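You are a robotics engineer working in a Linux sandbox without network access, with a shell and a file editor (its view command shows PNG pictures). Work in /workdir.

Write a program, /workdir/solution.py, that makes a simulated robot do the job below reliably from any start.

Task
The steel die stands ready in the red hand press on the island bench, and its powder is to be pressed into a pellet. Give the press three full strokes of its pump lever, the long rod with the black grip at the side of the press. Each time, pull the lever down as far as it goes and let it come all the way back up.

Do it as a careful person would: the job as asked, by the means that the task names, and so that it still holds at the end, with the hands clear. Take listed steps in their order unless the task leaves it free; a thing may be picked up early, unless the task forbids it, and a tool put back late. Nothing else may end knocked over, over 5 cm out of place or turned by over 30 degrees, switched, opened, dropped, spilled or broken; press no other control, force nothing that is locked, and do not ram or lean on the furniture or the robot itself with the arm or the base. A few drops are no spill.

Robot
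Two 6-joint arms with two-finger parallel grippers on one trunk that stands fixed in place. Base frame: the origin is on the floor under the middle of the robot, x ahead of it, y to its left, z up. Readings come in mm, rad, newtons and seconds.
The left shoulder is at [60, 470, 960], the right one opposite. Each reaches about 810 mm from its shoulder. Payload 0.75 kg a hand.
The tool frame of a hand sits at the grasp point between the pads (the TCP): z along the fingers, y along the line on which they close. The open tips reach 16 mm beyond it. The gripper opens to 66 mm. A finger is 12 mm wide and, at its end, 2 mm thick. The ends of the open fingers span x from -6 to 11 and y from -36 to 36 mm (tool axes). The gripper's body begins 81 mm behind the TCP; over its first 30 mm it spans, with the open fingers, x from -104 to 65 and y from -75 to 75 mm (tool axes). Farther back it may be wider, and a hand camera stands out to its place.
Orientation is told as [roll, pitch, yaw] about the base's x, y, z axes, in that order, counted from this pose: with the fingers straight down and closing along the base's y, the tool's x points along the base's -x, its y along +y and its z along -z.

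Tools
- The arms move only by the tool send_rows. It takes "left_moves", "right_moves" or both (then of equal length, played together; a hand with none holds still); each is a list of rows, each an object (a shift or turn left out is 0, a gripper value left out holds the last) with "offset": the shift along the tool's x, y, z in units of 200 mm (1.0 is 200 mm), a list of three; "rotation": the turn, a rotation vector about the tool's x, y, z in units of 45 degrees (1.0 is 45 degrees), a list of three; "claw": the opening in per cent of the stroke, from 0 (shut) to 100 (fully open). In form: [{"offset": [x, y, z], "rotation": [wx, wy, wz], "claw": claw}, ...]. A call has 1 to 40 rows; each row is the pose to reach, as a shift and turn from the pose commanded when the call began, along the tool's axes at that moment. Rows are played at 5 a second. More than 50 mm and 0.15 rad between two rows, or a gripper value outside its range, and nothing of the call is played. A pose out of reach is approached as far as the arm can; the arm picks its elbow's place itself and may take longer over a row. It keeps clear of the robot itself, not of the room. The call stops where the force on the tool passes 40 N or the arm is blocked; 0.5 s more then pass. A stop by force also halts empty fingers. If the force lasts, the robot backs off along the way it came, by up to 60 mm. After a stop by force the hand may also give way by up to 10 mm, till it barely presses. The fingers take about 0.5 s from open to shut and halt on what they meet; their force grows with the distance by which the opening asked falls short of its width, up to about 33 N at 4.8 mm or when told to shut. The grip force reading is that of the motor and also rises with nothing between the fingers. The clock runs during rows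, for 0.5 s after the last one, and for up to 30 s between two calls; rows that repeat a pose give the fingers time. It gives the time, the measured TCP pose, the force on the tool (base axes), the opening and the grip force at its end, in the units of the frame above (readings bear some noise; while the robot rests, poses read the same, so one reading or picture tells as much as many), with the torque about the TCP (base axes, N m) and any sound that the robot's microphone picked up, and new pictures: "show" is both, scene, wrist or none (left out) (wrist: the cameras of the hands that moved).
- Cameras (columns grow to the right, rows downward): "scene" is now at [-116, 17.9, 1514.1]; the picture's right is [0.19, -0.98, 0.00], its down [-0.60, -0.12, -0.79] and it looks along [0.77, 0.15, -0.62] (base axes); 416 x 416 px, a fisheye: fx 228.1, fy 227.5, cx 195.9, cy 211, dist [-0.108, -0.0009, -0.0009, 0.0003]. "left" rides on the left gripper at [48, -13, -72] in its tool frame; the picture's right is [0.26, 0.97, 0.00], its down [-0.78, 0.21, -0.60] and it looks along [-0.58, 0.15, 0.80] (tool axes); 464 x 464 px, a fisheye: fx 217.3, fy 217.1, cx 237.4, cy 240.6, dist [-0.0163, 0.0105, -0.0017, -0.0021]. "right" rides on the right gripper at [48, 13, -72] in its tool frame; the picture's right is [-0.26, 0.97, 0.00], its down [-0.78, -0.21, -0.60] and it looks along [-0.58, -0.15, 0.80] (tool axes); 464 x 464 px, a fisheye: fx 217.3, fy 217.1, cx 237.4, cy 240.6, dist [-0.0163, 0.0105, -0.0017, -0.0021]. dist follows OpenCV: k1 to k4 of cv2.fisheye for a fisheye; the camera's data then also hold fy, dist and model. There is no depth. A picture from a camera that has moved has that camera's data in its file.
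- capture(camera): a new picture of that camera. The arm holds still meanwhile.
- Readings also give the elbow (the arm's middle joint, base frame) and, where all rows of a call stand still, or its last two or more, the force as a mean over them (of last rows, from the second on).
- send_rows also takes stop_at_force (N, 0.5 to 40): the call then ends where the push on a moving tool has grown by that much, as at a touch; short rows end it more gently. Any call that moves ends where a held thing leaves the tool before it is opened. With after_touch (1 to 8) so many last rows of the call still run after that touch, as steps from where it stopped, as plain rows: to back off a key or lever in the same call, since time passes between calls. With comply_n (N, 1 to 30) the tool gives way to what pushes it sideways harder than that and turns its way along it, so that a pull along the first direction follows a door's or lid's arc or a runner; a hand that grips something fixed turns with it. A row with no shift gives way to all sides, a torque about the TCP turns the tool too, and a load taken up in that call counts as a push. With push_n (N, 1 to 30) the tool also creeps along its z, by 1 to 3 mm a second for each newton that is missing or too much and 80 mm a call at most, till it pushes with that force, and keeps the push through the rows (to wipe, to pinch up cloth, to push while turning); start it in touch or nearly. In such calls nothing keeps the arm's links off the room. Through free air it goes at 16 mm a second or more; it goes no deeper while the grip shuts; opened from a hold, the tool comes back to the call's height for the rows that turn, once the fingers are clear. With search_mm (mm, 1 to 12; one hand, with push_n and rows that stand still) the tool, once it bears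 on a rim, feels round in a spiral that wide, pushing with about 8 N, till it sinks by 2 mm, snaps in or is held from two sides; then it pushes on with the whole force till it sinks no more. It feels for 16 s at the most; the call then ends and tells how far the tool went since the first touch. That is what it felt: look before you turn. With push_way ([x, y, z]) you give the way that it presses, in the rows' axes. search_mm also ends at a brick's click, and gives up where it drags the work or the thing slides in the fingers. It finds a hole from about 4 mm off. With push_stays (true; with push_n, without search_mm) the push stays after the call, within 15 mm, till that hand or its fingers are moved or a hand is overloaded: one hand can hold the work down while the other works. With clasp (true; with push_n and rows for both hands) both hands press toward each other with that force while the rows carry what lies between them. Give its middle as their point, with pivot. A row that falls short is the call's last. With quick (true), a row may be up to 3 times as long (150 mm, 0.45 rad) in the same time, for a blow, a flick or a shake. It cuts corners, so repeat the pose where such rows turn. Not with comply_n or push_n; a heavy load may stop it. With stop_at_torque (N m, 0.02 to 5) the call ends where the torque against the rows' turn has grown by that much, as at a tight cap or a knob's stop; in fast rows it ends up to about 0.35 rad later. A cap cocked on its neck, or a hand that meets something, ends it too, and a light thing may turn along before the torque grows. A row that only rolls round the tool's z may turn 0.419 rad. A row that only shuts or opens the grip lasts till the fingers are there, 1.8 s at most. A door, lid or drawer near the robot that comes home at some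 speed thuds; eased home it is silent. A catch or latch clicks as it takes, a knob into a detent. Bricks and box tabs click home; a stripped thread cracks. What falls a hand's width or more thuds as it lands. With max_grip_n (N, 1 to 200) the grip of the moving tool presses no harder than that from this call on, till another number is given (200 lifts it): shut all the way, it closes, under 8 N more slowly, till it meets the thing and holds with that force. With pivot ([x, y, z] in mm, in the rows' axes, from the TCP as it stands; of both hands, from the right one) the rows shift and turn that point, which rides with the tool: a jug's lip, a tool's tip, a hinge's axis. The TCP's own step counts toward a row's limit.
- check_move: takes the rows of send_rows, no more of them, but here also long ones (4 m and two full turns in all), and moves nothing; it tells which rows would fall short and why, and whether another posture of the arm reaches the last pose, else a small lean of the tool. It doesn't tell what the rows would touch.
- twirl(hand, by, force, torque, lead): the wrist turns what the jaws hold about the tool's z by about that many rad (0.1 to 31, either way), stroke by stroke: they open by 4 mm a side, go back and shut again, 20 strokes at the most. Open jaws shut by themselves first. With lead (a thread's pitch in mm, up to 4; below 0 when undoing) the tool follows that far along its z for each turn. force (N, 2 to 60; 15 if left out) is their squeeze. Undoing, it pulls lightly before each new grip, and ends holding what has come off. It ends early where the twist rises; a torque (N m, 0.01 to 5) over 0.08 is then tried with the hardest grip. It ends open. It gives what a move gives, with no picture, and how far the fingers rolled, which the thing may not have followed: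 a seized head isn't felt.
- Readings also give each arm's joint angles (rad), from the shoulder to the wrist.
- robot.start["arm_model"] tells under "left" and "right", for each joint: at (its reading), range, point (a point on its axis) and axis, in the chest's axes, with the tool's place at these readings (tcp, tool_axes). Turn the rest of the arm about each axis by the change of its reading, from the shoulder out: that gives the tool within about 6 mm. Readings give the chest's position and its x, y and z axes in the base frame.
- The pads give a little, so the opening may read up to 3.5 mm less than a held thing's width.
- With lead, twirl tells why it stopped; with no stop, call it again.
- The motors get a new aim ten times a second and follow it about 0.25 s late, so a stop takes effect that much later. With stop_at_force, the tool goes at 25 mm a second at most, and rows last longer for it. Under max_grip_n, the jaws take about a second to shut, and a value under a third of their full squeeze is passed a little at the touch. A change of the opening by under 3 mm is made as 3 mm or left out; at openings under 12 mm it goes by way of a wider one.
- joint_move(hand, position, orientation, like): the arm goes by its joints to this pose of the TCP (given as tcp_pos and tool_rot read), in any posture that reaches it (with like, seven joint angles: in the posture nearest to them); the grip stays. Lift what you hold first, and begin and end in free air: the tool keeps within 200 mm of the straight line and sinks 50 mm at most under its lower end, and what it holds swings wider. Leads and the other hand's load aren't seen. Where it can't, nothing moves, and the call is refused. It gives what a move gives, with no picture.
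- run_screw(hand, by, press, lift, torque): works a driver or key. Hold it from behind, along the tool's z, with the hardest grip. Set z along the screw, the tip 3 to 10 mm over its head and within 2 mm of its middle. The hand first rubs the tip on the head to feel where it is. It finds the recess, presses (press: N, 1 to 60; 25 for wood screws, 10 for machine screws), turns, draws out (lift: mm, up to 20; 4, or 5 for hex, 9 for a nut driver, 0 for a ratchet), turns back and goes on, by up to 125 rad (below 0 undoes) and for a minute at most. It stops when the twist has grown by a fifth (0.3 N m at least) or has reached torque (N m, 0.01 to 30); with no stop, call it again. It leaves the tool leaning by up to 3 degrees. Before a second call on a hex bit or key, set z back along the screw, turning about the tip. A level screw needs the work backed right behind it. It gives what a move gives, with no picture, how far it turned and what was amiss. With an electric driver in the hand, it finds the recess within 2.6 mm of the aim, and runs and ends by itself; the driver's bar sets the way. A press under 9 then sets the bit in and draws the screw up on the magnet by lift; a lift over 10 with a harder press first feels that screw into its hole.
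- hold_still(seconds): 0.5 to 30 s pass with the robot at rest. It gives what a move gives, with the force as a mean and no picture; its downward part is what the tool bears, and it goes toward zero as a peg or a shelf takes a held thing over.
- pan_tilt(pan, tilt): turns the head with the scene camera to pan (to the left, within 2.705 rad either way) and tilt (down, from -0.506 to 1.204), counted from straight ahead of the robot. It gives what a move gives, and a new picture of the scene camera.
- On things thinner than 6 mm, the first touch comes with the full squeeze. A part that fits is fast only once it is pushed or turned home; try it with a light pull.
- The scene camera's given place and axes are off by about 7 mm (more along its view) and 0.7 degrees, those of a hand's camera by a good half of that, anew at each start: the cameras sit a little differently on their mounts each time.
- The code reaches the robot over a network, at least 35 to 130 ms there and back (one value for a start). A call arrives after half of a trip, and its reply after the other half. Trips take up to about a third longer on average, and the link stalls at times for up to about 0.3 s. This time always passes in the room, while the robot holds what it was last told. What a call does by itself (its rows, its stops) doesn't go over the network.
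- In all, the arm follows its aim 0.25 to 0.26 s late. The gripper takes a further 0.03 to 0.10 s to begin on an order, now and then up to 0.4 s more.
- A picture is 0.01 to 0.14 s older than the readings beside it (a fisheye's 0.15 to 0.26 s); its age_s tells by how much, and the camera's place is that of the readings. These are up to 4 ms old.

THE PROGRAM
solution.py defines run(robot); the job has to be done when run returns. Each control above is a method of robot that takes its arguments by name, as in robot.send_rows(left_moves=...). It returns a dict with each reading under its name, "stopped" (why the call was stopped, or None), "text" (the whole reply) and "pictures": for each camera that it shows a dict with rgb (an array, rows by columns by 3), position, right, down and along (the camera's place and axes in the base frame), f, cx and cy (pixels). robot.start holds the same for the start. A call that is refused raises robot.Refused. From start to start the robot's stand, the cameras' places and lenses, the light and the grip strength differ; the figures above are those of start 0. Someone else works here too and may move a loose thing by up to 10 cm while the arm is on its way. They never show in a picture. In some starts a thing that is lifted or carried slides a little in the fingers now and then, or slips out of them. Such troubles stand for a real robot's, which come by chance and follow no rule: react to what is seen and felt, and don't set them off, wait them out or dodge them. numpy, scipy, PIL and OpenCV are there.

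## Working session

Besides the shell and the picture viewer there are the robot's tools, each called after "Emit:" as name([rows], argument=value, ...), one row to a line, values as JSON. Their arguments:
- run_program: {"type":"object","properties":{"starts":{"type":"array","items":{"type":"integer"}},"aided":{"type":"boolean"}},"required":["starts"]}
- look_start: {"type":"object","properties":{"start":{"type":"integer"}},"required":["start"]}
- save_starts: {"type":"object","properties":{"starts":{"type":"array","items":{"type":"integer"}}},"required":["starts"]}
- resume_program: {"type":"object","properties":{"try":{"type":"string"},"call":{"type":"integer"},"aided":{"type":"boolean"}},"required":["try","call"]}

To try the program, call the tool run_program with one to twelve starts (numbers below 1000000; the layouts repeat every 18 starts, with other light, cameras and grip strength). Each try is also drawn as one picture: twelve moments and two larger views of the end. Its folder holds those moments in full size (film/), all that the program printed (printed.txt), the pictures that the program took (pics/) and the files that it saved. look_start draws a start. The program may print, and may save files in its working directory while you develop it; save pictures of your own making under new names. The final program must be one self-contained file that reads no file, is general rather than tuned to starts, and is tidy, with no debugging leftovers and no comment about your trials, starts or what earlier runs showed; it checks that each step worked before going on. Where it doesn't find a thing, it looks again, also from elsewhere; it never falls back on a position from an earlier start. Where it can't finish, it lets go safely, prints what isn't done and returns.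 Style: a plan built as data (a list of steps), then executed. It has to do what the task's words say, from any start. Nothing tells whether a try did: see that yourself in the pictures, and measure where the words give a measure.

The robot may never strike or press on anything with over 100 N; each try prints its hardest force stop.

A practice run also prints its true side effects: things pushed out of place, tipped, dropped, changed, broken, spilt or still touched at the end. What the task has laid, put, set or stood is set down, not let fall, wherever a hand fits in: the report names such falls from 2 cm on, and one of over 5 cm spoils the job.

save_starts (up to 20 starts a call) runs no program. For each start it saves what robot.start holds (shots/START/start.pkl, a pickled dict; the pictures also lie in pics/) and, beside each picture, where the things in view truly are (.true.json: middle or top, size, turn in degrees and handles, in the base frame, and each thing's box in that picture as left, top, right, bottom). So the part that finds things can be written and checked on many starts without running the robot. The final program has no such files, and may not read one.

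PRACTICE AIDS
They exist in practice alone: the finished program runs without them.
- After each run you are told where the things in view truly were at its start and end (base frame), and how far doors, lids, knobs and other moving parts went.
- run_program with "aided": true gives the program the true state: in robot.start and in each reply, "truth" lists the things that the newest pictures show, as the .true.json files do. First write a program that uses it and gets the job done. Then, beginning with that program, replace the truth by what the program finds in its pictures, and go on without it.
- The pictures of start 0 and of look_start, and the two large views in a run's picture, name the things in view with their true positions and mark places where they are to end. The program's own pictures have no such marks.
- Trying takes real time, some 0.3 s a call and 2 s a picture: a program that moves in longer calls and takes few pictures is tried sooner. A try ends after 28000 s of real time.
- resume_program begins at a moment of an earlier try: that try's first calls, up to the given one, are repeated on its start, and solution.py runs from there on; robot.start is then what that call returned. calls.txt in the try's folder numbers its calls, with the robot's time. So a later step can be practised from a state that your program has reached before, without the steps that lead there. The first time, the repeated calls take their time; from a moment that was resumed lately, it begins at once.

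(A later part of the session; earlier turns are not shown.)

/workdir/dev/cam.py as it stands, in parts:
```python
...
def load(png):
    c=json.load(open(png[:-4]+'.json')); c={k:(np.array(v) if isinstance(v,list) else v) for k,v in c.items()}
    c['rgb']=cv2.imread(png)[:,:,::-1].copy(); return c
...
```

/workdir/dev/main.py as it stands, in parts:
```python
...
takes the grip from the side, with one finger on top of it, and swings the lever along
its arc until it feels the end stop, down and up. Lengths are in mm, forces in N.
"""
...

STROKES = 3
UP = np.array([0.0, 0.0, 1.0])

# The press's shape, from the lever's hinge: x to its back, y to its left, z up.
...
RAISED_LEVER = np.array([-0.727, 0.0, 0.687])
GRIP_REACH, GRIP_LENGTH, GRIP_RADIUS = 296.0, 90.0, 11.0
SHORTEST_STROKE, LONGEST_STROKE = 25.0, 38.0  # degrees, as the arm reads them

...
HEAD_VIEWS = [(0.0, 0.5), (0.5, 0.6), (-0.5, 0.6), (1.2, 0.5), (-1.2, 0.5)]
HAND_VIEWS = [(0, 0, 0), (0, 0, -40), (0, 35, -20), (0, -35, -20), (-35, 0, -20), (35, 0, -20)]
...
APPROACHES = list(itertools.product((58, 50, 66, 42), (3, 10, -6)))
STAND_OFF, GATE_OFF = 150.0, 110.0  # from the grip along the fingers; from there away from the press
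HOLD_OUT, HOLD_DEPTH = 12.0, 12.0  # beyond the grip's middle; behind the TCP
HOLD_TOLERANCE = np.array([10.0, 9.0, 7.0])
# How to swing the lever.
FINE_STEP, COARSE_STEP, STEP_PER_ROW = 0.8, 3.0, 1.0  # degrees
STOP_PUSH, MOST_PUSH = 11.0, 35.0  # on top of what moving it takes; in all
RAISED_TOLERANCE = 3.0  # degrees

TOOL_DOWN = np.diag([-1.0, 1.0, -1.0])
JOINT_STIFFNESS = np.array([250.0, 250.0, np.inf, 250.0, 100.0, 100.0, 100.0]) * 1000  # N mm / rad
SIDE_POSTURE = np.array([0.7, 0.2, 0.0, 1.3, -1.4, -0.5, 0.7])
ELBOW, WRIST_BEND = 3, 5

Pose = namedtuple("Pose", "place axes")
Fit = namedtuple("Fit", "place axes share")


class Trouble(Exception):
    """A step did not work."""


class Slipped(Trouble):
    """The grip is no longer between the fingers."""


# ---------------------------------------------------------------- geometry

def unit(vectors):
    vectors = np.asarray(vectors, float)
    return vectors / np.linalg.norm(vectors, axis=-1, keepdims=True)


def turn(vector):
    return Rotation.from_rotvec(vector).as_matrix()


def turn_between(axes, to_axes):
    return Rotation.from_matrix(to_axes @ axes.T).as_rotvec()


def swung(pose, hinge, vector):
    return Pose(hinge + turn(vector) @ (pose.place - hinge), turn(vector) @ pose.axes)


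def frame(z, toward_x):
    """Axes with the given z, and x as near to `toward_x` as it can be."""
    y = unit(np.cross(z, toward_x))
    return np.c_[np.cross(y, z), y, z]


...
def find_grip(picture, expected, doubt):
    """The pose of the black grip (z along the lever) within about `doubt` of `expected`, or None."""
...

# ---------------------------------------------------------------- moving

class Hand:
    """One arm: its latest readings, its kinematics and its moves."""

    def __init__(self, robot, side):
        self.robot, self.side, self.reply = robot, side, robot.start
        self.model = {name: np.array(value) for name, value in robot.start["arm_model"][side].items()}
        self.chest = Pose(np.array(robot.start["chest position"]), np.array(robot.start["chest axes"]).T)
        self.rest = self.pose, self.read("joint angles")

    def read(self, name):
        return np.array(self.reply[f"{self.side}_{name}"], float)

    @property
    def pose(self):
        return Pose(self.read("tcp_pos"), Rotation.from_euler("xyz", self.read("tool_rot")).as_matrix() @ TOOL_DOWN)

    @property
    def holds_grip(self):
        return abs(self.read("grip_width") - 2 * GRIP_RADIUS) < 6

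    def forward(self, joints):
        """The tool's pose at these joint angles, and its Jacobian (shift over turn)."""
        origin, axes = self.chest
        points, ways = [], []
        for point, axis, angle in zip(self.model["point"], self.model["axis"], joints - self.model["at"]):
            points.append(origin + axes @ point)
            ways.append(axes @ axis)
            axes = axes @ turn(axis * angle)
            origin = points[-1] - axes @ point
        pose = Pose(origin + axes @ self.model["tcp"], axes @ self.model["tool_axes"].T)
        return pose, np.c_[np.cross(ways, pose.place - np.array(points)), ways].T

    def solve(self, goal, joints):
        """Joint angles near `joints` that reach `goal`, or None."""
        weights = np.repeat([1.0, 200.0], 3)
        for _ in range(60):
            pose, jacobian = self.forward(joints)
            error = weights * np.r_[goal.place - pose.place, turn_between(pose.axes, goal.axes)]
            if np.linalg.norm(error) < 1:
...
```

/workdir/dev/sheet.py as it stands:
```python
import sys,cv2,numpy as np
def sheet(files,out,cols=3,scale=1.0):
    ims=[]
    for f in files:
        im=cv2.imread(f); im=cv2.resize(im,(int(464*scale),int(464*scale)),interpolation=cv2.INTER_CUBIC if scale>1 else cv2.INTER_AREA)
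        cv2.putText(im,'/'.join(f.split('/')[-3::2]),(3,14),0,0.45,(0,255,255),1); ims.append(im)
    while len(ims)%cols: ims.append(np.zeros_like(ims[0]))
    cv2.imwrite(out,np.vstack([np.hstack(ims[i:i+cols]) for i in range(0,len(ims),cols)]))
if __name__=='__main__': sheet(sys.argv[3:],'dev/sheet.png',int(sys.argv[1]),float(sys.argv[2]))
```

```bash
cd /workdir && cp dev/main.py dev/main_v1.py && python3 - <<'EOF'
s=open('dev/main.py').read()
head,rest=s.split('# ---------------------------------------------------------------- moving')
head=head.replace('''its arc until it feels the end stop, down and up. Lengths are in mm, forces in N.''','''its arc until it feels the end stop. It then eases the lever up, lets go and looks
whether the lever is all the way up. Lengths are in mm, forces in N.''')
head=head.replace('SHORTEST_STROKE, LONGEST_STROKE = 25.0, 38.0','SHORTEST_STROKE, LONGEST_STROKE = 23.0, 38.0')
head=head.replace('''STROKES = 3
''','''STROKES = 3
ATTEMPTS = 4  # at each step of the plan
''')
head=head.replace('''STAND_OFF, GATE_OFF = 150.0, 110.0  # from the grip along the fingers; from there away from the press
''','''STAND_OFF = 150.0  # from the grip, along the fingers
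''')
head=head.replace('''FINE_STEP, COARSE_STEP, STEP_PER_ROW = 0.8, 3.0, 1.0  # degrees
STOP_PUSH, MOST_PUSH = 11.0, 35.0  # on top of what moving it takes; in all
RAISED_TOLERANCE = 3.0  # degrees
''','''FINE_STEP, COARSE_STEP, STEP_PER_ROW = 0.7, 3.0, 1.0  # degrees
STOP_PUSH = 8.0  # on top of what moving it takes
RELEASE_ANGLE, RAISED_TOLERANCE = 1.0, 3.0  # degrees
''')
head=head.replace('''SIDE_POSTURE = np.array([0.7, 0.2, 0.0, 1.3, -1.4, -0.5, 0.7])
ELBOW, WRIST_BEND = 3, 5
''','''ELBOW, WRIST_BEND = 3, 5

# Joint angles that hold the left hand level and close to the body, pointing inward.
TUCKED_POSTURES = np.array([[0.62, -0.62, 0, 2.30, -1.45, -0.55, 0.70],
                            [0.72, -0.67, 0, 2.22, -1.50, -0.35, 0.75],
                            [0.55, -0.50, 0, 2.30, -1.60, -0.60, 0.85]])
MIRROR = {"left": np.ones(7), "right": np.array([-1, 1, 1, 1, -1, 1, -1])}
''')
head=head.replace('''Fit = namedtuple("Fit", "place axes share")
''','''Fit = namedtuple("Fit", "place axes share")
Step = namedtuple("Step", "what action remedy")
''')
head=head.replace('''

class Slipped(Trouble):
    """The grip is no longer between the fingers."""
''','')
new='''# ---------------------------------------------------------------- moving

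class Hand:
    """One arm: its latest readings, its kinematics and its moves."""

    def __init__(self, robot, side):
        self.robot, self.side, self.reply = robot, side, robot.start
        self.model = {name: np.array(value) for name, value in robot.start["arm_model"][side].items()}
        self.chest = Pose(np.array(robot.start["chest position"]), np.array(robot.start["chest axes"]).T)
        self.rest_posture = self.read("joint angles")
        self.tucked_postures = TUCKED_POSTURES * MIRROR[side]
        self.opening = 100

    def read(self, name):
        return np.array(self.reply[f"{self.side}_{name}"], float)

    @property
    def pose(self):
        return Pose(self.read("tcp_pos"), Rotation.from_euler("xyz", self.read("tool_rot")).as_matrix() @ TOOL_DOWN)

    @property
    def holds_grip(self):
        return self.opening == 0 and abs(self.read("grip_width") - 2 * GRIP_RADIUS) < 6

    def forward(self, joints):
        """The tool's pose at these joint angles, and its Jacobian (shift over turn)."""
        origin, axes = self.chest
        points, ways = [], []
        for point, axis, angle in zip(self.model["point"], self.model["axis"], joints - self.model["at"]):
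            points.append(origin + axes @ point)
            ways.append(axes @ axis)
            axes = axes @ turn(axis * angle)
            origin = points[-1] - axes @ point
        pose = Pose(origin + axes @ self.model["tcp"], axes @ self.model["tool_axes"].T)
        return pose, np.c_[np.cross(ways, pose.place - np.array(points)), ways].T

    def solve(self, goal, joints):
        """Joint angles near `joints` that reach `goal`, or None."""
        weights = np.repeat([1.0, 200.0], 3)
        for _ in range(60):
            pose, jacobian = self.forward(joints)
            error = weights * np.r_[goal.place - pose.place, turn_between(pose.axes, goal.axes)]
            if np.linalg.norm(error) < 1:
                return joints
            jacobian = weights[:, None] * jacobian
            step = jacobian.T @ np.linalg.solve(jacobian @ jacobian.T + 100 * np.eye(6), error)
            joints = np.clip(joints + step * min(1, 0.4 / np.abs(step).max()), *self.model["range"].T)
        return None

    def can_follow(self, poses):
        """Whether the poses lie in reach with a bent elbow and a bent wrist."""
        joints = self.tucked_postures[0]
        for pose in poses:
            joints = self.solve(pose, joints)
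            if joints is None or joints[ELBOW] < 0.75 or joints[WRIST_BEND] > -0.25:
                return False
        return True

    def yielding(self, force):
        """About how far the soft joints give under this force on the tool."""
        jacobian = self.forward(self.read("joint angles"))[1][:3]
        return jacobian @ (jacobian.T @ force / JOINT_STIFFNESS)

    def follow(self, poses):
        """Shift and turn the command as these poses differ from the measured one."""
        place, axes = self.pose
        rows = [{"offset": (axes.T @ (pose.place - place) / 200).tolist(),
                 "rotation": (axes.T @ turn_between(axes, pose.axes) / (np.pi / 4)).tolist(),
                 "claw": self.opening} for pose in poses]
        self.reply = self.robot.send_rows(**{f"{self.side}_moves": rows})

    def go(self, goal):
        place, axes = self.pose
        shift, spin = goal.place - place, turn_between(axes, goal.axes)
        count = int(max(np.linalg.norm(shift) / 20, np.linalg.norm(spin) / 0.08)) + 1
        self.follow([Pose(place + shift * part, turn(spin * part) @ axes) for part in np.arange(1, count + 1) / count])

    def take_posture(self, postures):
        """Go by the joints to the first of these postures that the arm finds a way to."""
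        for joints in postures:
            goal = self.forward(joints)[0]
            angles = Rotation.from_matrix(goal.axes @ TOOL_DOWN).as_euler("xyz")
            try:
                self.reply = self.robot.joint_move(hand=self.side, position=goal.place.tolist(),
                                                   orientation=angles.tolist(), like=joints.tolist())
            except self.robot.Refused:
                continue
            if np.abs(self.read("joint angles") - joints).max() < 0.3:
                return
        raise Trouble("the arm did not get into its posture")

    def set_fingers(self, opening):
        self.opening = opening
        for _ in range(3):
            self.follow([self.pose] * 3)
            if not self.reply["stopped"]:
                return

    def look(self):
        return self.robot.capture(camera=self.side)["pictures"][self.side]


def backed(pose, distance):
    return Pose(pose.place - distance * pose.axes[:, 2], pose.axes)


def holding_pose(grip, way):
    """The tool's pose on the grip with the fingers along `way` and the camera toward the hinge."""
    along = grip.axes[:, 2]
    return Pose(grip.place + HOLD_OUT * along + HOLD_DEPTH * way, frame(way, -along))


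# ---------------------------------------------------------------- the job

class Job:
    """What is known about the press, and the actions of the plan."""

    def __init__(self, robot):
        self.robot = robot
        self.hands = [Hand(robot, "left"), Hand(robot, "right")]
        self.hand = self.hands[0]
        self.unused_picture = robot.start["pictures"]["scene"]
        self.press = None  # its pose, from the head camera
        self.way = None  # the direction of the fingers
        self.post = None  # where the hand stands to look at the grip
        self.grip = None  # its pose, as last seen
        self.raised = None  # the same, seen from between the fingers before the first stroke
        self.hinge = self.spoke = None  # of the held lever, in the arm's readings
        self.at_rest, self.at_lever = True, False

    @property
    def down_axis(self):
        return -self.press.axes[:, 1]

    @property
    def lever(self):
        return self.press.axes @ RAISED_LEVER

    def head_pictures(self):
        picture, self.unused_picture = self.unused_picture, None
        if picture:
            yield picture
        for pan, tilt in HEAD_VIEWS:
            yield self.robot.pan_tilt(pan=pan, tilt=tilt)["pictures"]["scene"]

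    def locate_press(self):
        press = next(filter(None, map(find_press, self.head_pictures())), None)
        if press is None:
            raise Trouble("the red press is not to be seen")
        self.press = press
        self.grip = Pose(press.place + GRIP_REACH * self.lever, frame(self.lever, UP))

    def choose_hand(self):
        for hand, (heading, rise) in itertools.product(self.hands, APPROACHES):
            inward = -heading if hand.side == "left" else heading
            way = self.press.axes @ Rotation.from_euler("yz", [-rise, inward], degrees=True).apply([1, 0, 0])
            hold = holding_pose(self.grip, way)
            arc = [swung(hold, self.press.place, self.down_axis * angle) for angle in np.radians(range(0, 36, 4))]
            post = backed(hold, STAND_OFF)
            if hand.can_follow([post] + arc):
                self.hand, self.way, self.post = hand, way, post
                return
        raise Trouble("no hand reaches the lever's whole stroke")

    def turn_hand_inward(self):
        self.at_rest = False
        self.hand.take_posture(self.hand.tucked_postures)

    def see_grip(self, *doubts):
        picture = self.hand.look()
        grip = next(filter(None, (find_grip(picture, self.grip, doubt) for doubt in doubts)), None)
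        self.grip = grip or self.grip
        return grip is not None

    def face_grip(self):
        """Bring the open hand before the grip and find the grip with its camera."""
        for shift in HAND_VIEWS:
            self.hand.go(Pose(self.post.place + self.post.axes @ shift, self.post.axes))
            if self.see_grip(60, 100):
                return
        raise Trouble("the lever's black grip is not to be seen")

    def follow_grip(self):
        if not (self.see_grip(25, 40) or self.see_grip(40, 60)):
            raise Trouble("the hand lost sight of the grip")

    def seen_angle(self):
        """Degrees by which the grip was last seen below its raised place."""
        return np.degrees((self.grip.place - self.raised.place) @ np.cross(self.down_axis, self.lever) / GRIP_REACH)

    def take_grip(self):
        """Close in by sight until the grip lies between the fingers, and shut them."""
        self.at_lever = True
        for _ in range(10):
            hold = holding_pose(self.grip, self.way)
            miss = hold.axes.T @ (hold.place - self.hand.pose.place)
            if np.all(np.abs(miss) < HOLD_TOLERANCE):
                break
            lined_up = np.hypot(miss[0], miss[1]) < (18 if miss[2] > 15 else 30)
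            self.hand.go(backed(hold, 80 if miss[2] > 110 else 45 if miss[2] > 65 or not lined_up else 0))
            self.follow_grip()
        else:
            raise Trouble("the fingers did not get round the grip")
        self.raised = self.raised or self.grip
        sunk = turn(self.down_axis * np.radians(self.seen_angle()))
        spoke = GRIP_REACH * sunk @ self.lever + self.hand.pose.place - self.grip.place
        self.hand.set_fingers(0)
        self.hinge, self.spoke = self.hand.pose.place - spoke, sunk.T @ spoke
        if not self.hand.holds_grip:
            raise Trouble("the fingers did not shut on the grip")

    def angle(self):
        """Degrees by which the held lever is down."""
        axis, spoke = self.down_axis, self.hand.pose.place - self.hinge
        return np.degrees(np.arctan2(np.cross(self.spoke, spoke) @ axis,
                                     self.spoke @ spoke - (self.spoke @ axis) * (spoke @ axis)))

    def downward(self):
        return unit(np.cross(self.down_axis, self.hand.pose.place - self.hinge))

    def swing(self, degrees):
        """Move along the lever's arc, giving way to any force across it."""
        force, pose = self.hand.read("force"), self.hand.pose
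        give = 0.7 * self.hand.yielding(force - (force @ self.downward()) * self.downward())
        give *= 6 / max(np.linalg.norm(give), 6)
        count = int(np.ceil(abs(degrees) / STEP_PER_ROW))
        self.hand.follow([swung(Pose(pose.place + give * min(1, 2 * part), pose.axes), self.hinge,
                                self.down_axis * np.radians(degrees * part))
                          for part in np.arange(1, count + 1) / count])

    def pull_down(self):
        """Swing the lever down until a harder push moves it no farther."""
        farthest, step = self.angle(), FINE_STEP
        moving_pushes, stalls, overloads = [], 0, 0
        for _ in range(90):
            self.swing(step)
            if not self.hand.holds_grip:
                raise Trouble("the grip slipped out of the fingers")
            push = -self.hand.read("force") @ self.downward()
            if self.angle() - farthest > 0.35 * step:
                moving_pushes += [] if self.hand.reply["stopped"] else [push]
                stalls = overloads = 0
            else:
                stalls += 1
            overloads += bool(self.hand.reply["stopped"])
            farthest = max(farthest, self.angle())
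            harder = moving_pushes and push > np.median(moving_pushes[-3:]) + STOP_PUSH
            if farthest >= SHORTEST_STROKE and stalls >= 2 and (harder or overloads >= 2):
                return
            if overloads >= 4 or farthest > LONGEST_STROKE:
                break
            easy = not stalls and not overloads and np.linalg.norm(self.hand.read("force")) < 30
            step = np.clip(SHORTEST_STROKE - farthest, FINE_STEP, COARSE_STEP) if easy else FINE_STEP
        raise Trouble(f"the lever's end stop was not felt; it went {farthest:.0f} degrees down")

    def ease_up(self):
        """Go up with the held lever till its spring has only the last bit left to do."""
        for _ in range(30):
            before = self.angle()
            if before < RELEASE_ANGLE + 0.3 or not self.hand.holds_grip:
                return
            step = np.clip(before - RAISED_TOLERANCE, min(1.0, before - RELEASE_ANGLE), COARSE_STEP)
            self.swing(-step)
            if before < 2 * RAISED_TOLERANCE and before - self.angle() < 0.35 * step:
                return

    def let_go(self):
        if self.hand.holds_grip:
            self.ease_up()
        self.hand.set_fingers(100)
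        if self.hand.read("grip_width") < 55:
            raise Trouble("the fingers did not open")

    def let_up(self):
        self.let_go()
        self.follow_grip()
        if self.seen_angle() > RAISED_TOLERANCE:
            raise Trouble("the lever did not come all the way up")

    def back_off(self):
        if self.at_lever:
            self.let_go()
            goal = backed(self.hand.pose, 0.7 * STAND_OFF)
            for _ in range(3):
                self.hand.go(goal)
                if np.linalg.norm(self.hand.pose.place - goal.place) < 25:
                    break
            else:
                raise Trouble("the hand did not come off the lever")
            self.at_lever = False

    def go_to_rest(self):
        if not self.at_rest:
            self.hand.go(self.hand.forward(self.hand.tucked_postures[0])[0])
            self.hand.take_posture([self.hand.rest_posture])
            self.at_rest = True


def make_plan():
    """The steps in their order. A step that fails is tried again after its remedy."""
    start_over = [Job.go_to_rest, Job.locate_press, Job.choose_hand, Job.turn_hand_inward]
    come_again = [Job.back_off, Job.face_grip]
    take_again = come_again + [Job.take_grip]
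    plan = [Step("find the press", Job.locate_press, []),
            Step("choose a hand", Job.choose_hand, [Job.locate_press]),
            Step("turn the hand toward the lever", Job.turn_hand_inward, []),
            Step("find the lever's grip", Job.face_grip, start_over)]
    for stroke in range(1, STROKES + 1):
        plan += [Step(f"take the grip for stroke {stroke}", Job.take_grip, come_again),
                 Step(f"pull stroke {stroke} down to the stop", Job.pull_down, take_again),
                 Step(f"let stroke {stroke} come all the way up", Job.let_up, take_again)]
    return plan + [Step("take the hand off the lever", Job.back_off, []),
                   Step("bring the arm to rest", Job.go_to_rest, [])]


def succeeds(job, what, actions):
    try:
        for action in actions:
            action(job)
    except (Trouble, job.robot.Refused) as trouble:
        print(f"Trying to {what}: {trouble}")
        return False
    return True


def run(robot):
    job, plan = Job(robot), make_plan()
    for index, step in enumerate(plan):
        attempts = [[step.action]] + [step.remedy + [step.action]] * (ATTEMPTS - 1)
        if not any(succeeds(job, step.what, actions) for actions in attempts):
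            succeeds(job, "let go safely", [Job.back_off, Job.go_to_rest])
            print("Not done:", "; ".join(left.what for left in plan[index:]))
            return
    print(f"The lever has had {STROKES} full strokes and is up again.")
'''
open('dev/main.py','w').write(head+new)
EOF
cat > dev/spy.py <<'EOF'


# ======== development logging only ========
np.set_printoptions(precision=1,suppress=True,linewidth=220)
_run=run
def _lever(r):
    for x in r.get('truth') or []:
        if 'pump' in x['name']: return x['now']
_swing=Job.swing
_log=[]
def _sw(self,d):
    a0=self.angle()
    try: _swing(self,d)
    finally:
        h=self.hand;F=h.read('force');t=self.downward()
        print(f"  d {d:4.1f} ang {self.angle():5.1f} adv {self.angle()-a0:5.2f} true {_lever(h.reply)} Ft {-F@t:5.1f} Fp {np.linalg.norm(F-(F@t)*t):4.1f} w {h.read('grip_width')} q6 {h.read('joint angles')[5]:.2f}",('STOP '+h.reply['stopped'][:80]) if h.reply['stopped'] else '')
        _log.append((d,self.angle(),_lever(h.reply),-F@t,np.linalg.norm(F),bool(h.reply['stopped'])))
Job.swing=_sw
_fs=fit_shape
def fit_shape(*a):
    f=_fs(*a); _shares.append(f.share); print('   fit',f.place,f.axes[:,2]*100,round(f.share,2)); return f
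_shares=[];_air=[];_sum=[]
_see=Job.see_grip
def _sg(self,*d):
    ok=_see(self,*d); h=self.hand; p=h.pose; hold=holding_pose(self.grip,self.way)
    _air.append(np.linalg.norm(h.read('force')))
    print('  see',ok,'miss',hold.axes.T@(hold.place-p.place),'F %.0f'%_air[-1],'q',np.round(h.read('joint angles'),2).tolist(),'true',_lever(h.reply),'seen %.1f'%(self.seen_angle() if self.raised else 0),h.reply['stopped'] or ''); return ok
Job.see_grip=_sg
_pd=Job.pull_down
def _d(self):
    _log.clear(); print('down')
    try: _pd(self)
    finally:
        mid=[l[3] for l in _log if 19<l[1]<25.5] or [0]
        _sum.append('dn %.1f/%s lvl %.0f end %.0f maxF %.0f stops %d'%(max(l[1] for l in _log),max(l[2] or 0 for l in _log),np.median(mid),_log[-1][3],max(l[4] for l in _log),sum(l[5] for l in _log)))
Job.pull_down=_d
_eu=Job.ease_up
def _u(self):
    _log.clear(); print('up'); _eu(self)
    if _log and _sum: _sum[-1]+=' | up %.1f/%s lvl %.0f end %.0f maxF %.0f stops %d'%(_log[-1][1],_log[-1][2],np.median([l[3] for l in _log if 17<l[1]<25.5] or [0]),_log[-1][3],max(l[4] for l in _log),sum(l[5] for l in _log))
Job.ease_up=_u
_lu=Job.let_up
def _l(self):
    _lu(self); _sum[-1]+=' | seen %.1f/%s'%(self.seen_angle(),_lever(self.hand.reply))
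Job.let_up=_l
import io,contextlib
def run(robot):
    buf=io.StringIO()
    try:
        with contextlib.redirect_stdout(buf): _run(robot)
    finally:
        open('log.txt','w').write(buf.getvalue())
        print('\n'.join(l for l in buf.getvalue().splitlines() if l[:1].isupper()))
        print('SUM '+'\nSUM '.join(_sum)); print('SUM air max %.0f'%max(_air or [0]),'shares',np.round(np.array(_shares)*100).astype(int).tolist())
EOF
cat > dev/t_off.py <<'EOF'
import sys,pickle,json,time,glob,os; sys.path.insert(0,'dev')
import main as M, numpy as np
np.set_printoptions(precision=2,suppress=True,linewidth=200)
class Rb: pass
for s in range(18):
    r=Rb(); r.start=pickle.load(open(f'shots/{s}/start.pkl','rb')); j=M.Job(r); t=time.time()
    j.locate_press(); j.choose_hand(); h=j.hand
    hold=M.holding_pose(j.grip,j.way); q=h.tucked_postures[0]; T=h.forward(q)[0]
    path=[M.Pose(T.place+(j.post.place-T.place)*k,M.turn(k*M.turn_between(T.axes,j.post.axes))@T.axes) for k in np.linspace(0,1,6)]
    Q=[]
    for p in path+[M.swung(hold,j.press.place,j.down_axis*a) for a in np.radians(range(0,34,4))]:
        q=h.solve(p,q); Q.append(q)
    Q=np.array(Q)
    print(s,j.press.place,h.side,j.way,'q6 path',Q[:6,5].max().round(2),'arc',Q[6:,5].max().round(2),'elbow',Q[:,3].min().round(2),'q5',Q[:,4].min().round(2),Q[:,4].max().round(2),'%.1fs'%(time.time()-t))
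for q in h.tucked_postures:
    q0=h.rest_posture; p=h.forward(q)[0]
    print(p.place,p.axes[:,2],np.array([h.forward(q0+(q-q0)*k)[0].place for k in np.linspace(0,1,7)]).round().tolist())
EOF
python3 dev/t_off.py
```

```text
0 [ 688.74   70.89 1041.33] left [ 0.52 -0.85  0.05] q6 path -0.55 arc -0.38 elbow 1.5 q5 -1.45 -0.39 0.7s
1 [ 731.64   11.84 1036.  ] left [ 0.51 -0.86  0.05] q6 path -0.52 arc -0.34 elbow 1.17 q5 -1.58 -0.39 0.6s
2 [ 783.31   19.06 1050.01] left [ 0.52 -0.85  0.05] q6 path -0.55 arc -0.38 elbow 0.84 q5 -1.93 -0.49 0.6s
3 [ 677.11   80.67 1034.45] left [ 0.53 -0.85  0.05] q6 path -0.55 arc -0.36 elbow 1.58 q5 -1.45 -0.35 0.6s
4 [ 726.56   28.84 1031.78] left [ 0.54 -0.84  0.05] q6 path -0.49 arc -0.31 elbow 1.26 q5 -1.45 -0.34 0.6s
5 [ 777.53   16.96 1026.18] left [ 0.53 -0.85  0.05] q6 path -0.55 arc -0.38 elbow 0.98 q5 -1.7 -0.45 0.6s
6 [ 684.12   81.48 1028.12] left [ 0.54 -0.84  0.05] q6 path -0.55 arc -0.37 elbow 1.58 q5 -1.45 -0.35 0.6s
7 [ 738.89   34.74 1031.87] left [ 0.53 -0.84  0.05] q6 path -0.53 arc -0.34 elbow 1.22 q5 -1.5 -0.39 0.6s
8 [ 769.16   23.08 1014.18] left [ 0.53 -0.85  0.05] q6 path -0.55 arc -0.37 elbow 1.09 q5 -1.52 -0.43 0.6s
9 [ 672.48   61.71 1038.95] left [ 0.53 -0.85  0.05] q6 path -0.52 arc -0.32 elbow 1.54 q5 -1.45 -0.31 0.6s
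10 [ 722.14   36.44 1038.75] left [ 0.55 -0.83  0.05] q6 path -0.46 arc -0.29 elbow 1.27 q5 -1.47 -0.32 0.7s
11 [ 772.49   31.45 1047.99] left [ 0.52 -0.85  0.05] q6 path -0.55 arc -0.39 elbow 0.98 q5 -1.78 -0.48 0.6s
12 [ 739.     25.02 1037.93] left [ 0.53 -0.85  0.05] q6 path -0.51 arc -0.33 elbow 1.17 q5 -1.58 -0.38 0.6s
13 [ 784.5    21.15 1037.85] left [ 0.52 -0.85  0.05] q6 path -0.55 arc -0.39 elbow 0.9 q5 -1.81 -0.49 0.6s
14 [ 721.92   22.74 1034.29] left [ 0.53 -0.85  0.05] q6 path -0.48 arc -0.3 elbow 1.25 q5 -1.46 -0.34 0.6s
15 [ 759.9    25.04 1050.27] left [ 0.53 -0.84  0.05] q6 path -0.52 arc -0.35 elbow 1.02 q5 -1.79 -0.43 0.6s
16 [ 725.06   24.3  1027.88] left [ 0.54 -0.84  0.05] q6 path -0.48 arc -0.3 elbow 1.26 q5 -1.45 -0.33 0.6s
17 [ 767.86   14.65 1035.62] left [ 0.52 -0.85  0.05] q6 path -0.54 arc -0.36 elbow 1.0 q5 -1.72 -0.44 0.6s
[ 279.01  186.44 1200.31] [ 0.39 -0.92 -0.03] [[300.0, 470.0, 1158.0], [360.0, 487.0, 1152.0], [413.0, 480.0, 1174.0], [445.0, 434.0, 1210.0], [439.0, 351.0, 1237.0], [382.0, 257.0, 1236.0], [279.0, 186.0, 1200.0]]
[ 276.48  189.4  1247.4 ] [ 0.48 -0.88  0.04] [[300.0, 470.0, 1158.0], [354.0, 485.0, 1157.0], [403.0, 476.0, 1184.0], [432.0, 432.0, 1227.0], [425.0, 354.0, 1263.0], [372.0, 263.0, 1274.0], [276.0, 189.0, 1247.0]]
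[ 308.39  185.6  1143.31] [ 0.39 -0.9  -0.2 ] [[300.0, 470.0, 1158.0], [365.0, 495.0, 1148.0], [424.0, 493.0, 1166.0], [464.0, 446.0, 1196.0], [464.0, 358.0, 1212.0], [411.0, 257.0, 1195.0], [308.0, 186.0, 1143.0]]
```

```bash
cd /workdir && cat dev/main.py dev/spy.py > solution.py
```

```text
(no output)
```

Emit:
run_program(starts=[3,1,5,8], aided=true)

```text
start 3: the program ran to its end; ended at 133 s after 121 calls; force stops 0; side effects: none; picture: runs/010_start3/film.png
truly, at the start (base frame, mm): pellet press pump handle middle [519.0, 70.0, 1182.0], turned to -0.0 degrees (shut 0.0, open 30.0); ball mill start button middle [458.0, -462.0, 986.0], slid to -0.0 (shut 0.0, open 3.0); ball mill time dial middle [450.0, -400.0, 984.0], turned to -0.0 degrees (shut 0.0, open 100.0); powder vial middle [360.0, -530.0, 930.0], turned -90.0 degrees; polished weld mount middle [360.0, 490.0, 909.0], turned -90.0 degrees; hardness tester start button middle [460.0, 585.0, 978.0], slid to -0.0 (shut 0.0, open 3.0); micro spatula middle [360.0, -374.0, 901.0], turned -84.0 degrees; indenter middle [570.0, 670.0, 1198.0], slid to 0.0 (shut 0.0, open 62.0); ball mill power switch middle [456.0, -190.0, 987.0], turned to -7.0 degrees (shut -7.0, open 7.0); mill hood middle [612.0, -290.0, 1103.0], turned to -0.0 degrees (shut 0.0, open 80.0); hardness tester load dial middle [640.0, 585.0, 1290.0], turned to 0.0 degrees (shut 0.0, open 120.0); stirring rod middle [340.0, 150.0, 903.0], turned -88.0 degrees; pellet die middle [600.0, 210.0, 1056.0], turned 90.0 degrees; pellet press ram middle [600.0, 210.0, 1016.0], slid to -0.0 (shut 0.0, open 12.0); pellet press release valve middle [456.0, 138.0, 945.0], turned to -0.0 degrees (shut 0.0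, open 90.0); lab balance tare button middle [476.0, -830.0, 961.0], slid to -0.0 (shut 0.0, open 2.0)
truly, at the end (base frame, mm): pellet press pump handle middle [519.0, 70.0, 1182.0], turned to -0.0 degrees (shut 0.0, open 30.0); ball mill start button middle [458.0, -462.0, 986.0], slid to -0.0 (shut 0.0, open 3.0); ball mill time dial middle [450.0, -400.0, 984.0], turned to -0.0 degrees (shut 0.0, open 100.0); powder vial middle [360.0, -530.0, 930.0], turned -90.0 degrees; micro spatula middle [360.0, -374.0, 901.0], turned -84.0 degrees; ball mill power switch middle [456.0, -190.0, 987.0], turned to -7.0 degrees (shut -7.0, open 7.0); mill hood middle [612.0, -290.0, 1103.0], turned to -0.0 degrees (shut 0.0, open 80.0); hardness tester load dial middle [640.0, 585.0, 1290.0], turned to 0.0 degrees (shut 0.0, open 120.0); stirring rod middle [340.0, 150.0, 903.0], turned -88.0 degrees; pellet die middle [600.0, 210.0, 1062.0], turned 90.0 degrees; pellet press ram middle [600.0, 210.0, 1022.0], slid to 6.1 (shut 0.0, open 12.0); pellet press release valve middle [456.0, 138.0, 945.0], turned to -0.0 degrees (shut 0.0, open 90.0); lab balance tare button middle [476.0, -830.0, 961.0], slid to -0.0 (shut 0.0, open 2.0)
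truly, parts that move: pellet press pump handle turns from 0 (shut) to 30 (open) degrees: -0 at the start, -0 to 30 on the way, -0 at the end; ball mill start button slides from 0 (shut) to 3 (open) mm: -0 at the start, -0 to -0 on the way, -0 at the end; ball mill time dial turns from 0 (shut) to 100 (open) degrees: -0 at the start, -0 to -0 on the way, -0 at the end; hardness tester start button slides from 0 (shut) to 3 (open) mm: -0 at the start, -0 to -0 on the way, -0 at the end; indenter slides from 0 (shut) to 62 (open) mm: 0 at the start, 0 to 0 on the way, 0 at the end; ball mill power switch turns from -7 (shut) to 7 (open) degrees: -7 at the start, -7 to -7 on the way, -7 at the end; mill hood turns from 0 (shut) to 80 (open) degrees: -0 at the start, -0 to -0 on the way, -0 at the end; hardness tester load dial turns from 0 (shut) to 120 (open) degrees: 0 at the start, 0 to 0 on the way, 0 at the end
The lever has had 3 full strokes and is up again.
SUM dn 28.9/30.0 lvl 14 end 30 maxF 31 stops 0 | up 1.1/1.3 lvl -2 end -5 maxF 25 stops 0 | seen 0.0/-0.0
SUM dn 29.0/30.0 lvl 14 end 31 maxF 32 stops 0 | up 1.2/1.6 lvl -1 end -5 maxF 22 stops 0 | seen 0.1/-0.0
SUM dn 29.2/30.0 lvl 14 end 27 maxF 29 stops 0 | up 1.0/1.2 lvl -2 end -6 maxF 18 stops 0 | seen 0.1/-0.0
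SUM air max 16 shares [82, 28, 99, 100, 99, 99, 100, 99, 99]

start 1: the program ran to its end; ended at 138 s after 121 calls; force stops 0; side effects: none; picture: runs/010_start1/film.png
truly, at the start (base frame, mm): pellet press pump handle middle [569.0, 20.0, 1182.0], turned to -0.0 degrees (shut 0.0, open 30.0); ball mill time dial middle [500.0, -450.0, 984.0], turned to -0.0 degrees (shut 0.0, open 100.0); polished weld mount middle [410.0, 440.0, 909.0], turned -90.0 degrees; ball mill start button middle [508.0, -512.0, 986.0], slid to -0.0 (shut 0.0, open 3.0); powder vial middle [410.0, -580.0, 930.0], turned -90.0 degrees; hardness tester start button middle [510.0, 535.0, 978.0], slid to -0.0 (shut 0.0, open 3.0); micro spatula middle [410.0, -424.0, 901.0], turned -84.0 degrees; indenter middle [620.0, 620.0, 1198.0], slid to 0.0 (shut 0.0, open 62.0); hardness tester power switch middle [507.0, 708.0, 979.0], turned to -7.0 degrees (shut -7.0, open 7.0); mill hood middle [662.0, -340.0, 1103.0], turned to -0.0 degrees (shut 0.0, open 80.0); hardness tester load dial middle [690.0, 535.0, 1290.0], turned to 0.0 degrees (shut 0.0, open 120.0); milling jar middle [410.0, -120.0, 929.0], turned -90.0 degrees
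truly, at the end (base frame, mm): pellet press pump handle middle [569.0, 20.0, 1182.0], turned to -0.0 degrees (shut 0.0, open 30.0); ball mill time dial middle [500.0, -450.0, 984.0], turned to -0.0 degrees (shut 0.0, open 100.0); polished weld mount middle [410.0, 440.0, 909.0], turned -90.0 degrees; ball mill start button middle [508.0, -512.0, 986.0], slid to -0.0 (shut 0.0, open 3.0); powder vial middle [410.0, -580.0, 930.0], turned -90.0 degrees; micro spatula middle [410.0, -424.0, 901.0], turned -84.0 degrees; ball mill power switch middle [506.0, -240.0, 987.0], turned to -7.0 degrees (shut -7.0, open 7.0); hardness tester power switch middle [507.0, 708.0, 979.0], turned to -7.0 degrees (shut -7.0, open 7.0); mill hood middle [662.0, -340.0, 1103.0], turned to -0.0 degrees (shut 0.0, open 80.0); hardness tester load dial middle [690.0, 535.0, 1290.0], turned to 0.0 degrees (shut 0.0, open 120.0); milling jar middle [410.0, -120.0, 929.0], turned -90.0 degrees
truly, parts that move: pellet press pump handle turns from 0 (shut) to 30 (open) degrees: -0 at the start, -0 to 30 on the way, -0 at the end; ball mill time dial turns from 0 (shut) to 100 (open) degrees: -0 at the start, -0 to -0 on the way, -0 at the end; ball mill start button slides from 0 (shut) to 3 (open) mm: -0 at the start, -0 to -0 on the way, -0 at the end; hardness tester start button slides from 0 (shut) to 3 (open) mm: -0 at the start, -0 to -0 on the way, -0 at the end; indenter slides from 0 (shut) to 62 (open) mm: 0 at the start, 0 to 0 on the way, 0 at the end; hardness tester power switch turns from -7 (shut) to 7 (open) degrees: -7 at the start, -7 to -7 on the way, -7 at the end; mill hood turns from 0 (shut) to 80 (open) degrees: -0 at the start, -0 to -0 on the way, -0 at the end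; hardness tester load dial turns from 0 (shut) to 120 (open) degrees: 0 at the start, 0 to 0 on the way, 0 at the end
The lever has had 3 full strokes and is up again.
SUM dn 29.4/30.0 lvl 16 end 27 maxF 28 stops 0 | up 1.2/1.2 lvl 1 end -9 maxF 24 stops 0 | seen 0.1/-0.0
SUM dn 29.5/30.0 lvl 15 end 26 maxF 28 stops 0 | up 0.9/0.9 lvl 0 end -9 maxF 20 stops 0 | seen 0.1/-0.0
SUM dn 29.4/30.0 lvl 13 end 27 maxF 28 stops 0 | up 0.8/0.8 lvl -1 end -8 maxF 27 stops 0 | seen 0.1/-0.0
SUM air max 19 shares [85, 31, 100, 100, 100, 100, 100, 100, 100]

start 5: the program ran to its end; ended at 127 s after 115 calls; force stops 0; side effects: none; picture: runs/010_start5/film.png
truly, at the start (base frame, mm): pellet press pump handle middle [619.0, 20.0, 1182.0], turned to -0.0 degrees (shut 0.0, open 30.0); polished weld mount middle [460.0, 440.0, 909.0], turned -90.0 degrees; powder vial middle [460.0, -580.0, 930.0], turned -90.0 degrees; ball mill time dial middle [550.0, -450.0, 984.0], turned to 0.0 degrees (shut 0.0, open 100.0); micro spatula middle [460.0, -424.0, 901.0], turned -84.0 degrees; ball mill start button middle [558.0, -512.0, 986.0], slid to -0.0 (shut 0.0, open 3.0); hardness tester start button middle [560.0, 535.0, 978.0], slid to -0.0 (shut 0.0, open 3.0); indenter middle [670.0, 620.0, 1198.0], slid to 0.0 (shut 0.0, open 62.0); mill hood middle [712.0, -340.0, 1103.0], turned to -0.0 degrees (shut 0.0, open 80.0); milling jar middle [460.0, -120.0, 929.0], turned -90.0 degrees
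truly, at the end (base frame, mm): pellet press pump handle middle [619.0, 20.0, 1182.0], turned to -0.0 degrees (shut 0.0, open 30.0); polished weld mount middle [460.0, 440.0, 909.0], turned -90.0 degrees; powder vial middle [460.0, -580.0, 930.0], turned -90.0 degrees; ball mill time dial middle [550.0, -450.0, 984.0], turned to 0.0 degrees (shut 0.0, open 100.0); micro spatula middle [460.0, -424.0, 901.0], turned -84.0 degrees; ball mill start button middle [558.0, -512.0, 986.0], slid to -0.0 (shut 0.0, open 3.0); ball mill power switch middle [556.0, -240.0, 987.0], turned to -7.0 degrees (shut -7.0, open 7.0); mill hood middle [712.0, -340.0, 1103.0], turned to -0.0 degrees (shut 0.0, open 80.0); milling jar middle [460.0, -120.0, 929.0], turned -90.0 degrees
truly, parts that move: pellet press pump handle turns from 0 (shut) to 30 (open) degrees: -0 at the start, -0 to 30 on the way, -0 at the end; ball mill time dial turns from 0 (shut) to 100 (open) degrees: 0 at the start, 0 to 0 on the way, 0 at the end; ball mill start button slides from 0 (shut) to 3 (open) mm: -0 at the start, -0 to -0 on the way, -0 at the end; hardness tester start button slides from 0 (shut) to 3 (open) mm: -0 at the start, -0 to -0 on the way, -0 at the end; indenter slides from 0 (shut) to 62 (open) mm: 0 at the start, 0 to 0 on the way, 0 at the end; mill hood turns from 0 (shut) to 80 (open) degrees: -0 at the start, -0 to -0 on the way, -0 at the end; pellet press release valve turns from 0 (shut) to 90 (open) degrees: -0 at the start, -0 to -0 on the way, -0 at the end; pellet press ram slides from 0 (shut) to 12 (open) mm: -0 at the start, -0 to 6.1 on the way, 6.1 at the end
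The lever has had 3 full strokes and is up again.
SUM dn 28.1/30.0 lvl 21 end 35 maxF 36 stops 0 | up 0.7/1.1 lvl 5 end -8 maxF 35 stops 0 | seen 0.2/-0.0
SUM dn 28.1/30.0 lvl 21 end 34 maxF 34 stops 0 | up 0.8/1.4 lvl 5 end -8 maxF 30 stops 0 | seen 0.2/-0.0
SUM dn 28.2/30.0 lvl 19 end 32 maxF 33 stops 0 | up 1.3/1.9 lvl 4 end -6 maxF 33 stops 0 | seen 0.1/-0.0
SUM air max 21 shares [86, 26, 98, 100, 100, 100, 96, 93, 85]

start 8: the program ran to its end; ended at 127 s after 119 calls; force stops 0; side effects: none; picture: runs/010_start8/film.png
truly, at the start (base frame, mm): pellet press pump handle middle [619.0, 20.0, 1182.0], turned to -0.0 degrees (shut 0.0, open 30.0); polished weld mount middle [460.0, 440.0, 909.0], turned -90.0 degrees; powder vial middle [460.0, -580.0, 930.0], turned -90.0 degrees; ball mill time dial middle [550.0, -450.0, 984.0], turned to -0.0 degrees (shut 0.0, open 100.0); micro spatula middle [460.0, -424.0, 901.0], turned -84.0 degrees; ball mill start button middle [558.0, -512.0, 986.0], slid to -0.0 (shut 0.0, open 3.0); hardness tester start button middle [560.0, 535.0, 978.0], slid to -0.0 (shut 0.0, open 3.0); indenter middle [670.0, 620.0, 1198.0], slid to 0.0 (shut 0.0, open 62.0); mill hood middle [712.0, -340.0, 1103.0], turned to -0.0 degrees (shut 0.0, open 80.0); milling jar middle [460.0, -120.0, 929.0], turned -90.0 degrees
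truly, at the end (base frame, mm): pellet press pump handle middle [619.0, 20.0, 1182.0], turned to -0.0 degrees (shut 0.0, open 30.0); polished weld mount middle [460.0, 440.0, 909.0], turned -90.0 degrees; powder vial middle [460.0, -580.0, 930.0], turned -90.0 degrees; ball mill time dial middle [550.0, -450.0, 984.0], turned to -0.0 degrees (shut 0.0, open 100.0); micro spatula middle [460.0, -424.0, 901.0], turned -84.0 degrees; ball mill start button middle [558.0, -512.0, 986.0], slid to -0.0 (shut 0.0, open 3.0); ball mill power switch middle [556.0, -240.0, 987.0], turned to -7.0 degrees (shut -7.0, open 7.0); mill hood middle [712.0, -340.0, 1103.0], turned to -0.0 degrees (shut 0.0, open 80.0); milling jar middle [460.0, -120.0, 929.0], turned -90.0 degrees
truly, parts that move: pellet press pump handle turns from 0 (shut) to 30 (open) degrees: -0 at the start, -0 to 30 on the way, -0 at the end; ball mill time dial turns from 0 (shut) to 100 (open) degrees: -0 at the start, -0 to -0 on the way, -0 at the end; ball mill start button slides from 0 (shut) to 3 (open) mm: -0 at the start, -0 to -0 on the way, -0 at the end; hardness tester start button slides from 0 (shut) to 3 (open) mm: -0 at the start, -0 to -0 on the way, -0 at the end; indenter slides from 0 (shut) to 62 (open) mm: 0 at the start, 0 to 0 on the way, 0 at the end; mill hood turns from 0 (shut) to 80 (open) degrees: -0 at the start, -0 to -0 on the way, -0 at the end; pellet press ram slides from 0 (shut) to 12 (open) mm: -0 at the start, -0 to 6.1 on the way, 6.1 at the end; ball mill power switch turns from -7 (shut) to 7 (open) degrees: -7 at the start, -7 to -7 on the way, -7 at the end
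The lever has had 3 full strokes and is up again.
SUM dn 30.3/30.0 lvl 14 end 25 maxF 26 stops 0 | up 1.1/1.2 lvl -1 end -10 maxF 28 stops 0 | seen 0.3/-0.0
SUM dn 30.1/30.0 lvl 13 end 23 maxF 26 stops 0 | up 1.2/1.6 lvl -2 end -12 maxF 26 stops 0 | seen 0.4/-0.0
SUM dn 29.5/30.0 lvl 12 end 25 maxF 30 stops 0 | up 1.0/1.8 lvl -1 end -11 maxF 26 stops 0 | seen 0.4/-0.0
SUM air max 22 shares [87, 25, 100, 99, 100, 100, 100, 100, 100]
```

```bash
cd /workdir && ls runs/010_start5 && cat runs/010_start5/log.txt | cut -c1-170 | head -64; python3 dev/sheet.py 6 0.6 $(ls runs/010_start5/pics/*_left.png | tail -6) $(ls runs/010_start3/pics/*_left.png | tail -7 | head -6) $(ls runs/010_start1/pics/*_left.png | tail -7 | head -6)
```

```text
calls.txt
film
film.png
log.txt
pics
printed.txt
solution.py
   fit [ 777.5   17.  1026.2] [  0.4  -0.  100. ] 0.86
   fit [1161.1  111.7 1109.1] [  0.1  -0.  100. ] 0.26
   fit [ 543.3    4.3 1215.9] [-74.1  -1.3  67.1] 0.98
  see True miss [  0.7 -21.4 156.4] F 17 q [0.49, -0.02, 0.0, 1.73, -1.26, -0.58, 0.52] true -0.0 seen 0.0 
   fit [ 545.2   -2.5 1218.4] [-74.5  -1.7  66.7] 1.0
  see True miss [-5.7 -5.8 84.5] F 19 q [0.61, 0.19, 0.0, 1.48, -1.23, -0.42, 0.47] true -0.0 seen 0.0 
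   fit [ 545.8   -1.7 1221.6] [-75.3  -0.   65.8] 1.0
  see True miss [-2.8  2.2 45.1] F 21 q [0.66, 0.31, 0.0, 1.3, -1.32, -0.37, 0.58] true -0.0 seen 0.0 
   fit [ 550.4   -2.3 1222.6] [-74.2  -3.2  67. ] 1.0
  see True miss [1.6 2.9 2.7] F 21 q [0.69, 0.48, 0.0, 1.01, -1.64, -0.33, 0.9] true -0.0 seen 0.0 
down
  d  0.7 ang   0.1 adv  0.09 true 0.4 Ft  16.3 Fp 14.1 w 18.9 q6 -0.33 
  d  0.7 ang   0.7 adv  0.62 true 1.1 Ft  17.4 Fp 10.8 w 18.9 q6 -0.33 
  d  3.0 ang   3.4 adv  2.69 true 4.0 Ft  17.5 Fp 12.5 w 18.9 q6 -0.33 
  d  3.0 ang   6.4 adv  2.99 true 7.2 Ft  18.6 Fp 10.6 w 18.9 q6 -0.38 
  d  3.0 ang   9.3 adv  2.89 true 10.3 Ft  19.1 Fp  5.3 w 18.9 q6 -0.46 
  d  3.0 ang  12.2 adv  2.94 true 13.4 Ft  19.9 Fp  6.1 w 18.9 q6 -0.54 
  d  3.0 ang  15.1 adv  2.89 true 16.5 Ft  18.4 Fp  1.7 w 18.9 q6 -0.63 
  d  3.0 ang  18.3 adv  3.20 true 19.8 Ft  20.8 Fp  4.9 w 18.9 q6 -0.71 
  d  3.0 ang  21.2 adv  2.92 true 22.8 Ft  21.1 Fp  3.2 w 18.9 q6 -0.80 
  d  1.8 ang  22.8 adv  1.61 true 24.5 Ft  20.3 Fp  0.6 w 18.9 q6 -0.86 
  d  0.7 ang  23.6 adv  0.79 true 25.3 Ft  22.1 Fp  3.0 w 18.9 q6 -0.88 
  d  0.7 ang  24.3 adv  0.67 true 26.1 Ft  22.7 Fp  1.0 w 18.9 q6 -0.91 
  d  0.7 ang  24.8 adv  0.47 true 26.5 Ft  21.0 Fp  1.3 w 18.9 q6 -0.92 
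  d  0.7 ang  25.4 adv  0.67 true 27.2 Ft  21.3 Fp  0.4 w 18.9 q6 -0.94 
  d  0.7 ang  26.2 adv  0.72 true 28.0 Ft  22.9 Fp  7.1 w 18.9 q6 -0.96 
  d  0.7 ang  26.9 adv  0.76 true 28.8 Ft  19.4 Fp  9.6 w 18.9 q6 -0.99 
  d  0.7 ang  27.3 adv  0.40 true 29.2 Ft  22.4 Fp  7.2 w 18.9 q6 -0.99 
  d  0.7 ang  28.1 adv  0.75 true 30.0 Ft  24.6 Fp  3.4 w 18.9 q6 -1.02 
  d  0.7 ang  28.0 adv -0.05 true 30.0 Ft  30.0 Fp  7.7 w 19.2 q6 -1.03 
  d  0.7 ang  28.0 adv -0.01 true 30.0 Ft  34.7 Fp  8.3 w 19.2 q6 -1.06 
up
  d -3.0 ang  27.9 adv -0.16 true 29.7 Ft   7.9 Fp 33.6 w 18.9 q6 -1.02 
  d -3.0 ang  24.8 adv -3.01 true 26.6 Ft   7.7 Fp 30.1 w 19.2 q6 -0.93 
  d -3.0 ang  21.2 adv -3.63 true 22.8 Ft   4.0 Fp 29.3 w 19.2 q6 -0.82 
  d -3.0 ang  18.1 adv -3.13 true 19.5 Ft   4.9 Fp 20.6 w 18.9 q6 -0.72 
  d -3.0 ang  15.1 adv -2.99 true 16.5 Ft   2.1 Fp 21.8 w 18.9 q6 -0.62 
  d -3.0 ang  11.6 adv -3.48 true 12.9 Ft   0.3 Fp 18.8 w 18.9 q6 -0.53 
  d -3.0 ang   8.7 adv -2.88 true 9.7 Ft  -2.7 Fp 17.7 w 18.9 q6 -0.43 
  d -3.0 ang   5.8 adv -2.92 true 6.7 Ft  -5.6 Fp 17.8 w 18.9 q6 -0.35 
  d -2.8 ang   2.9 adv -2.91 true 3.5 Ft  -4.3 Fp 16.7 w 18.9 q6 -0.30 
  d -1.0 ang   2.1 adv -0.79 true 2.6 Ft  -5.3 Fp 13.8 w 18.9 q6 -0.30 
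  d -1.0 ang   0.7 adv -1.47 true 1.1 Ft  -8.5 Fp 13.9 w 18.9 q6 -0.30 
   fit [ 548.3    0.8 1223.4] [-73.9  -2.8  67.4] 0.96
  see True miss [ 6.   5.4 -1.2] F 10 q [0.7, 0.47, 0.0, 1.03, -1.56, -0.3, 0.78] true -0.0 seen 0.2 
down
  d  0.7 ang   0.3 adv  0.16 true 0.9 Ft  10.1 Fp 10.7 w 18.5 q6 -0.30 
  d  0.7 ang   1.1 adv  0.73 true 1.7 Ft  14.2 Fp 11.1 w 18.5 q6 -0.30 
  d  3.0 ang   3.9 adv  2.88 true 4.8 Ft  16.9 Fp 11.7 w 18.5 q6 -0.33 
  d  3.0 ang   6.8 adv  2.89 true 7.9 Ft  18.2 Fp  7.3 w 18.5 q6 -0.40 
  d  3.0 ang   9.5 adv  2.69 true 10.7 Ft  19.3 Fp  5.3 w 18.5 q6 -0.47 
  d  3.0 ang  12.7 adv  3.22 true 14.0 Ft  19.8 Fp  4.0 w 18.9 q6 -0.57 
  d  3.0 ang  15.5 adv  2.74 true 16.9 Ft  17.4 Fp  3.7 w 18.9 q6 -0.65 
  d  3.0 ang  18.2 adv  2.69 true 19.7 Ft  18.7 Fp  0.3 w 18.9 q6 -0.73 
  d  3.0 ang  21.3 adv  3.18 true 22.9 Ft  20.5 Fp  7.8 w 18.9 q6 -0.81 
  d  1.7 ang  23.1 adv  1.74 true 24.7 Ft  18.8 Fp  0.9 w 18.9 q6 -0.87 
  d  0.7 ang  23.8 adv  0.70 true 25.5 Ft  21.2 Fp  3.4 w 18.9 q6 -0.89 
  d  0.7 ang  24.5 adv  0.71 true 26.2 Ft  20.5 Fp  2.0 w 18.9 q6 -0.91 
  d  0.7 ang  25.1 adv  0.64 true 26.9 Ft  20.6 Fp  5.9 w 18.9 q6 -0.93 
  d  0.7 ang  25.9 adv  0.79 true 27.7 Ft  19.1 Fp  2.6 w 18.9 q6 -0.96 
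  d  0.7 ang  26.4 adv  0.48 true 28.2 Ft  20.8 Fp  3.2 w 18.9 q6 -0.97 
  d  0.7 ang  27.2 adv  0.83 true 29.1 Ft  19.7 Fp  2.1 w 18.9 q6 -1.00 
  d  0.7 ang  27.7 adv  0.53 true 29.6 Ft  21.5 Fp  2.4 w 18.9 q6 -1.01 
  d  0.7 ang  28.1 adv  0.35 true 30.0 Ft  25.9 Fp  6.0 w 19.2 q6 -1.03 
```

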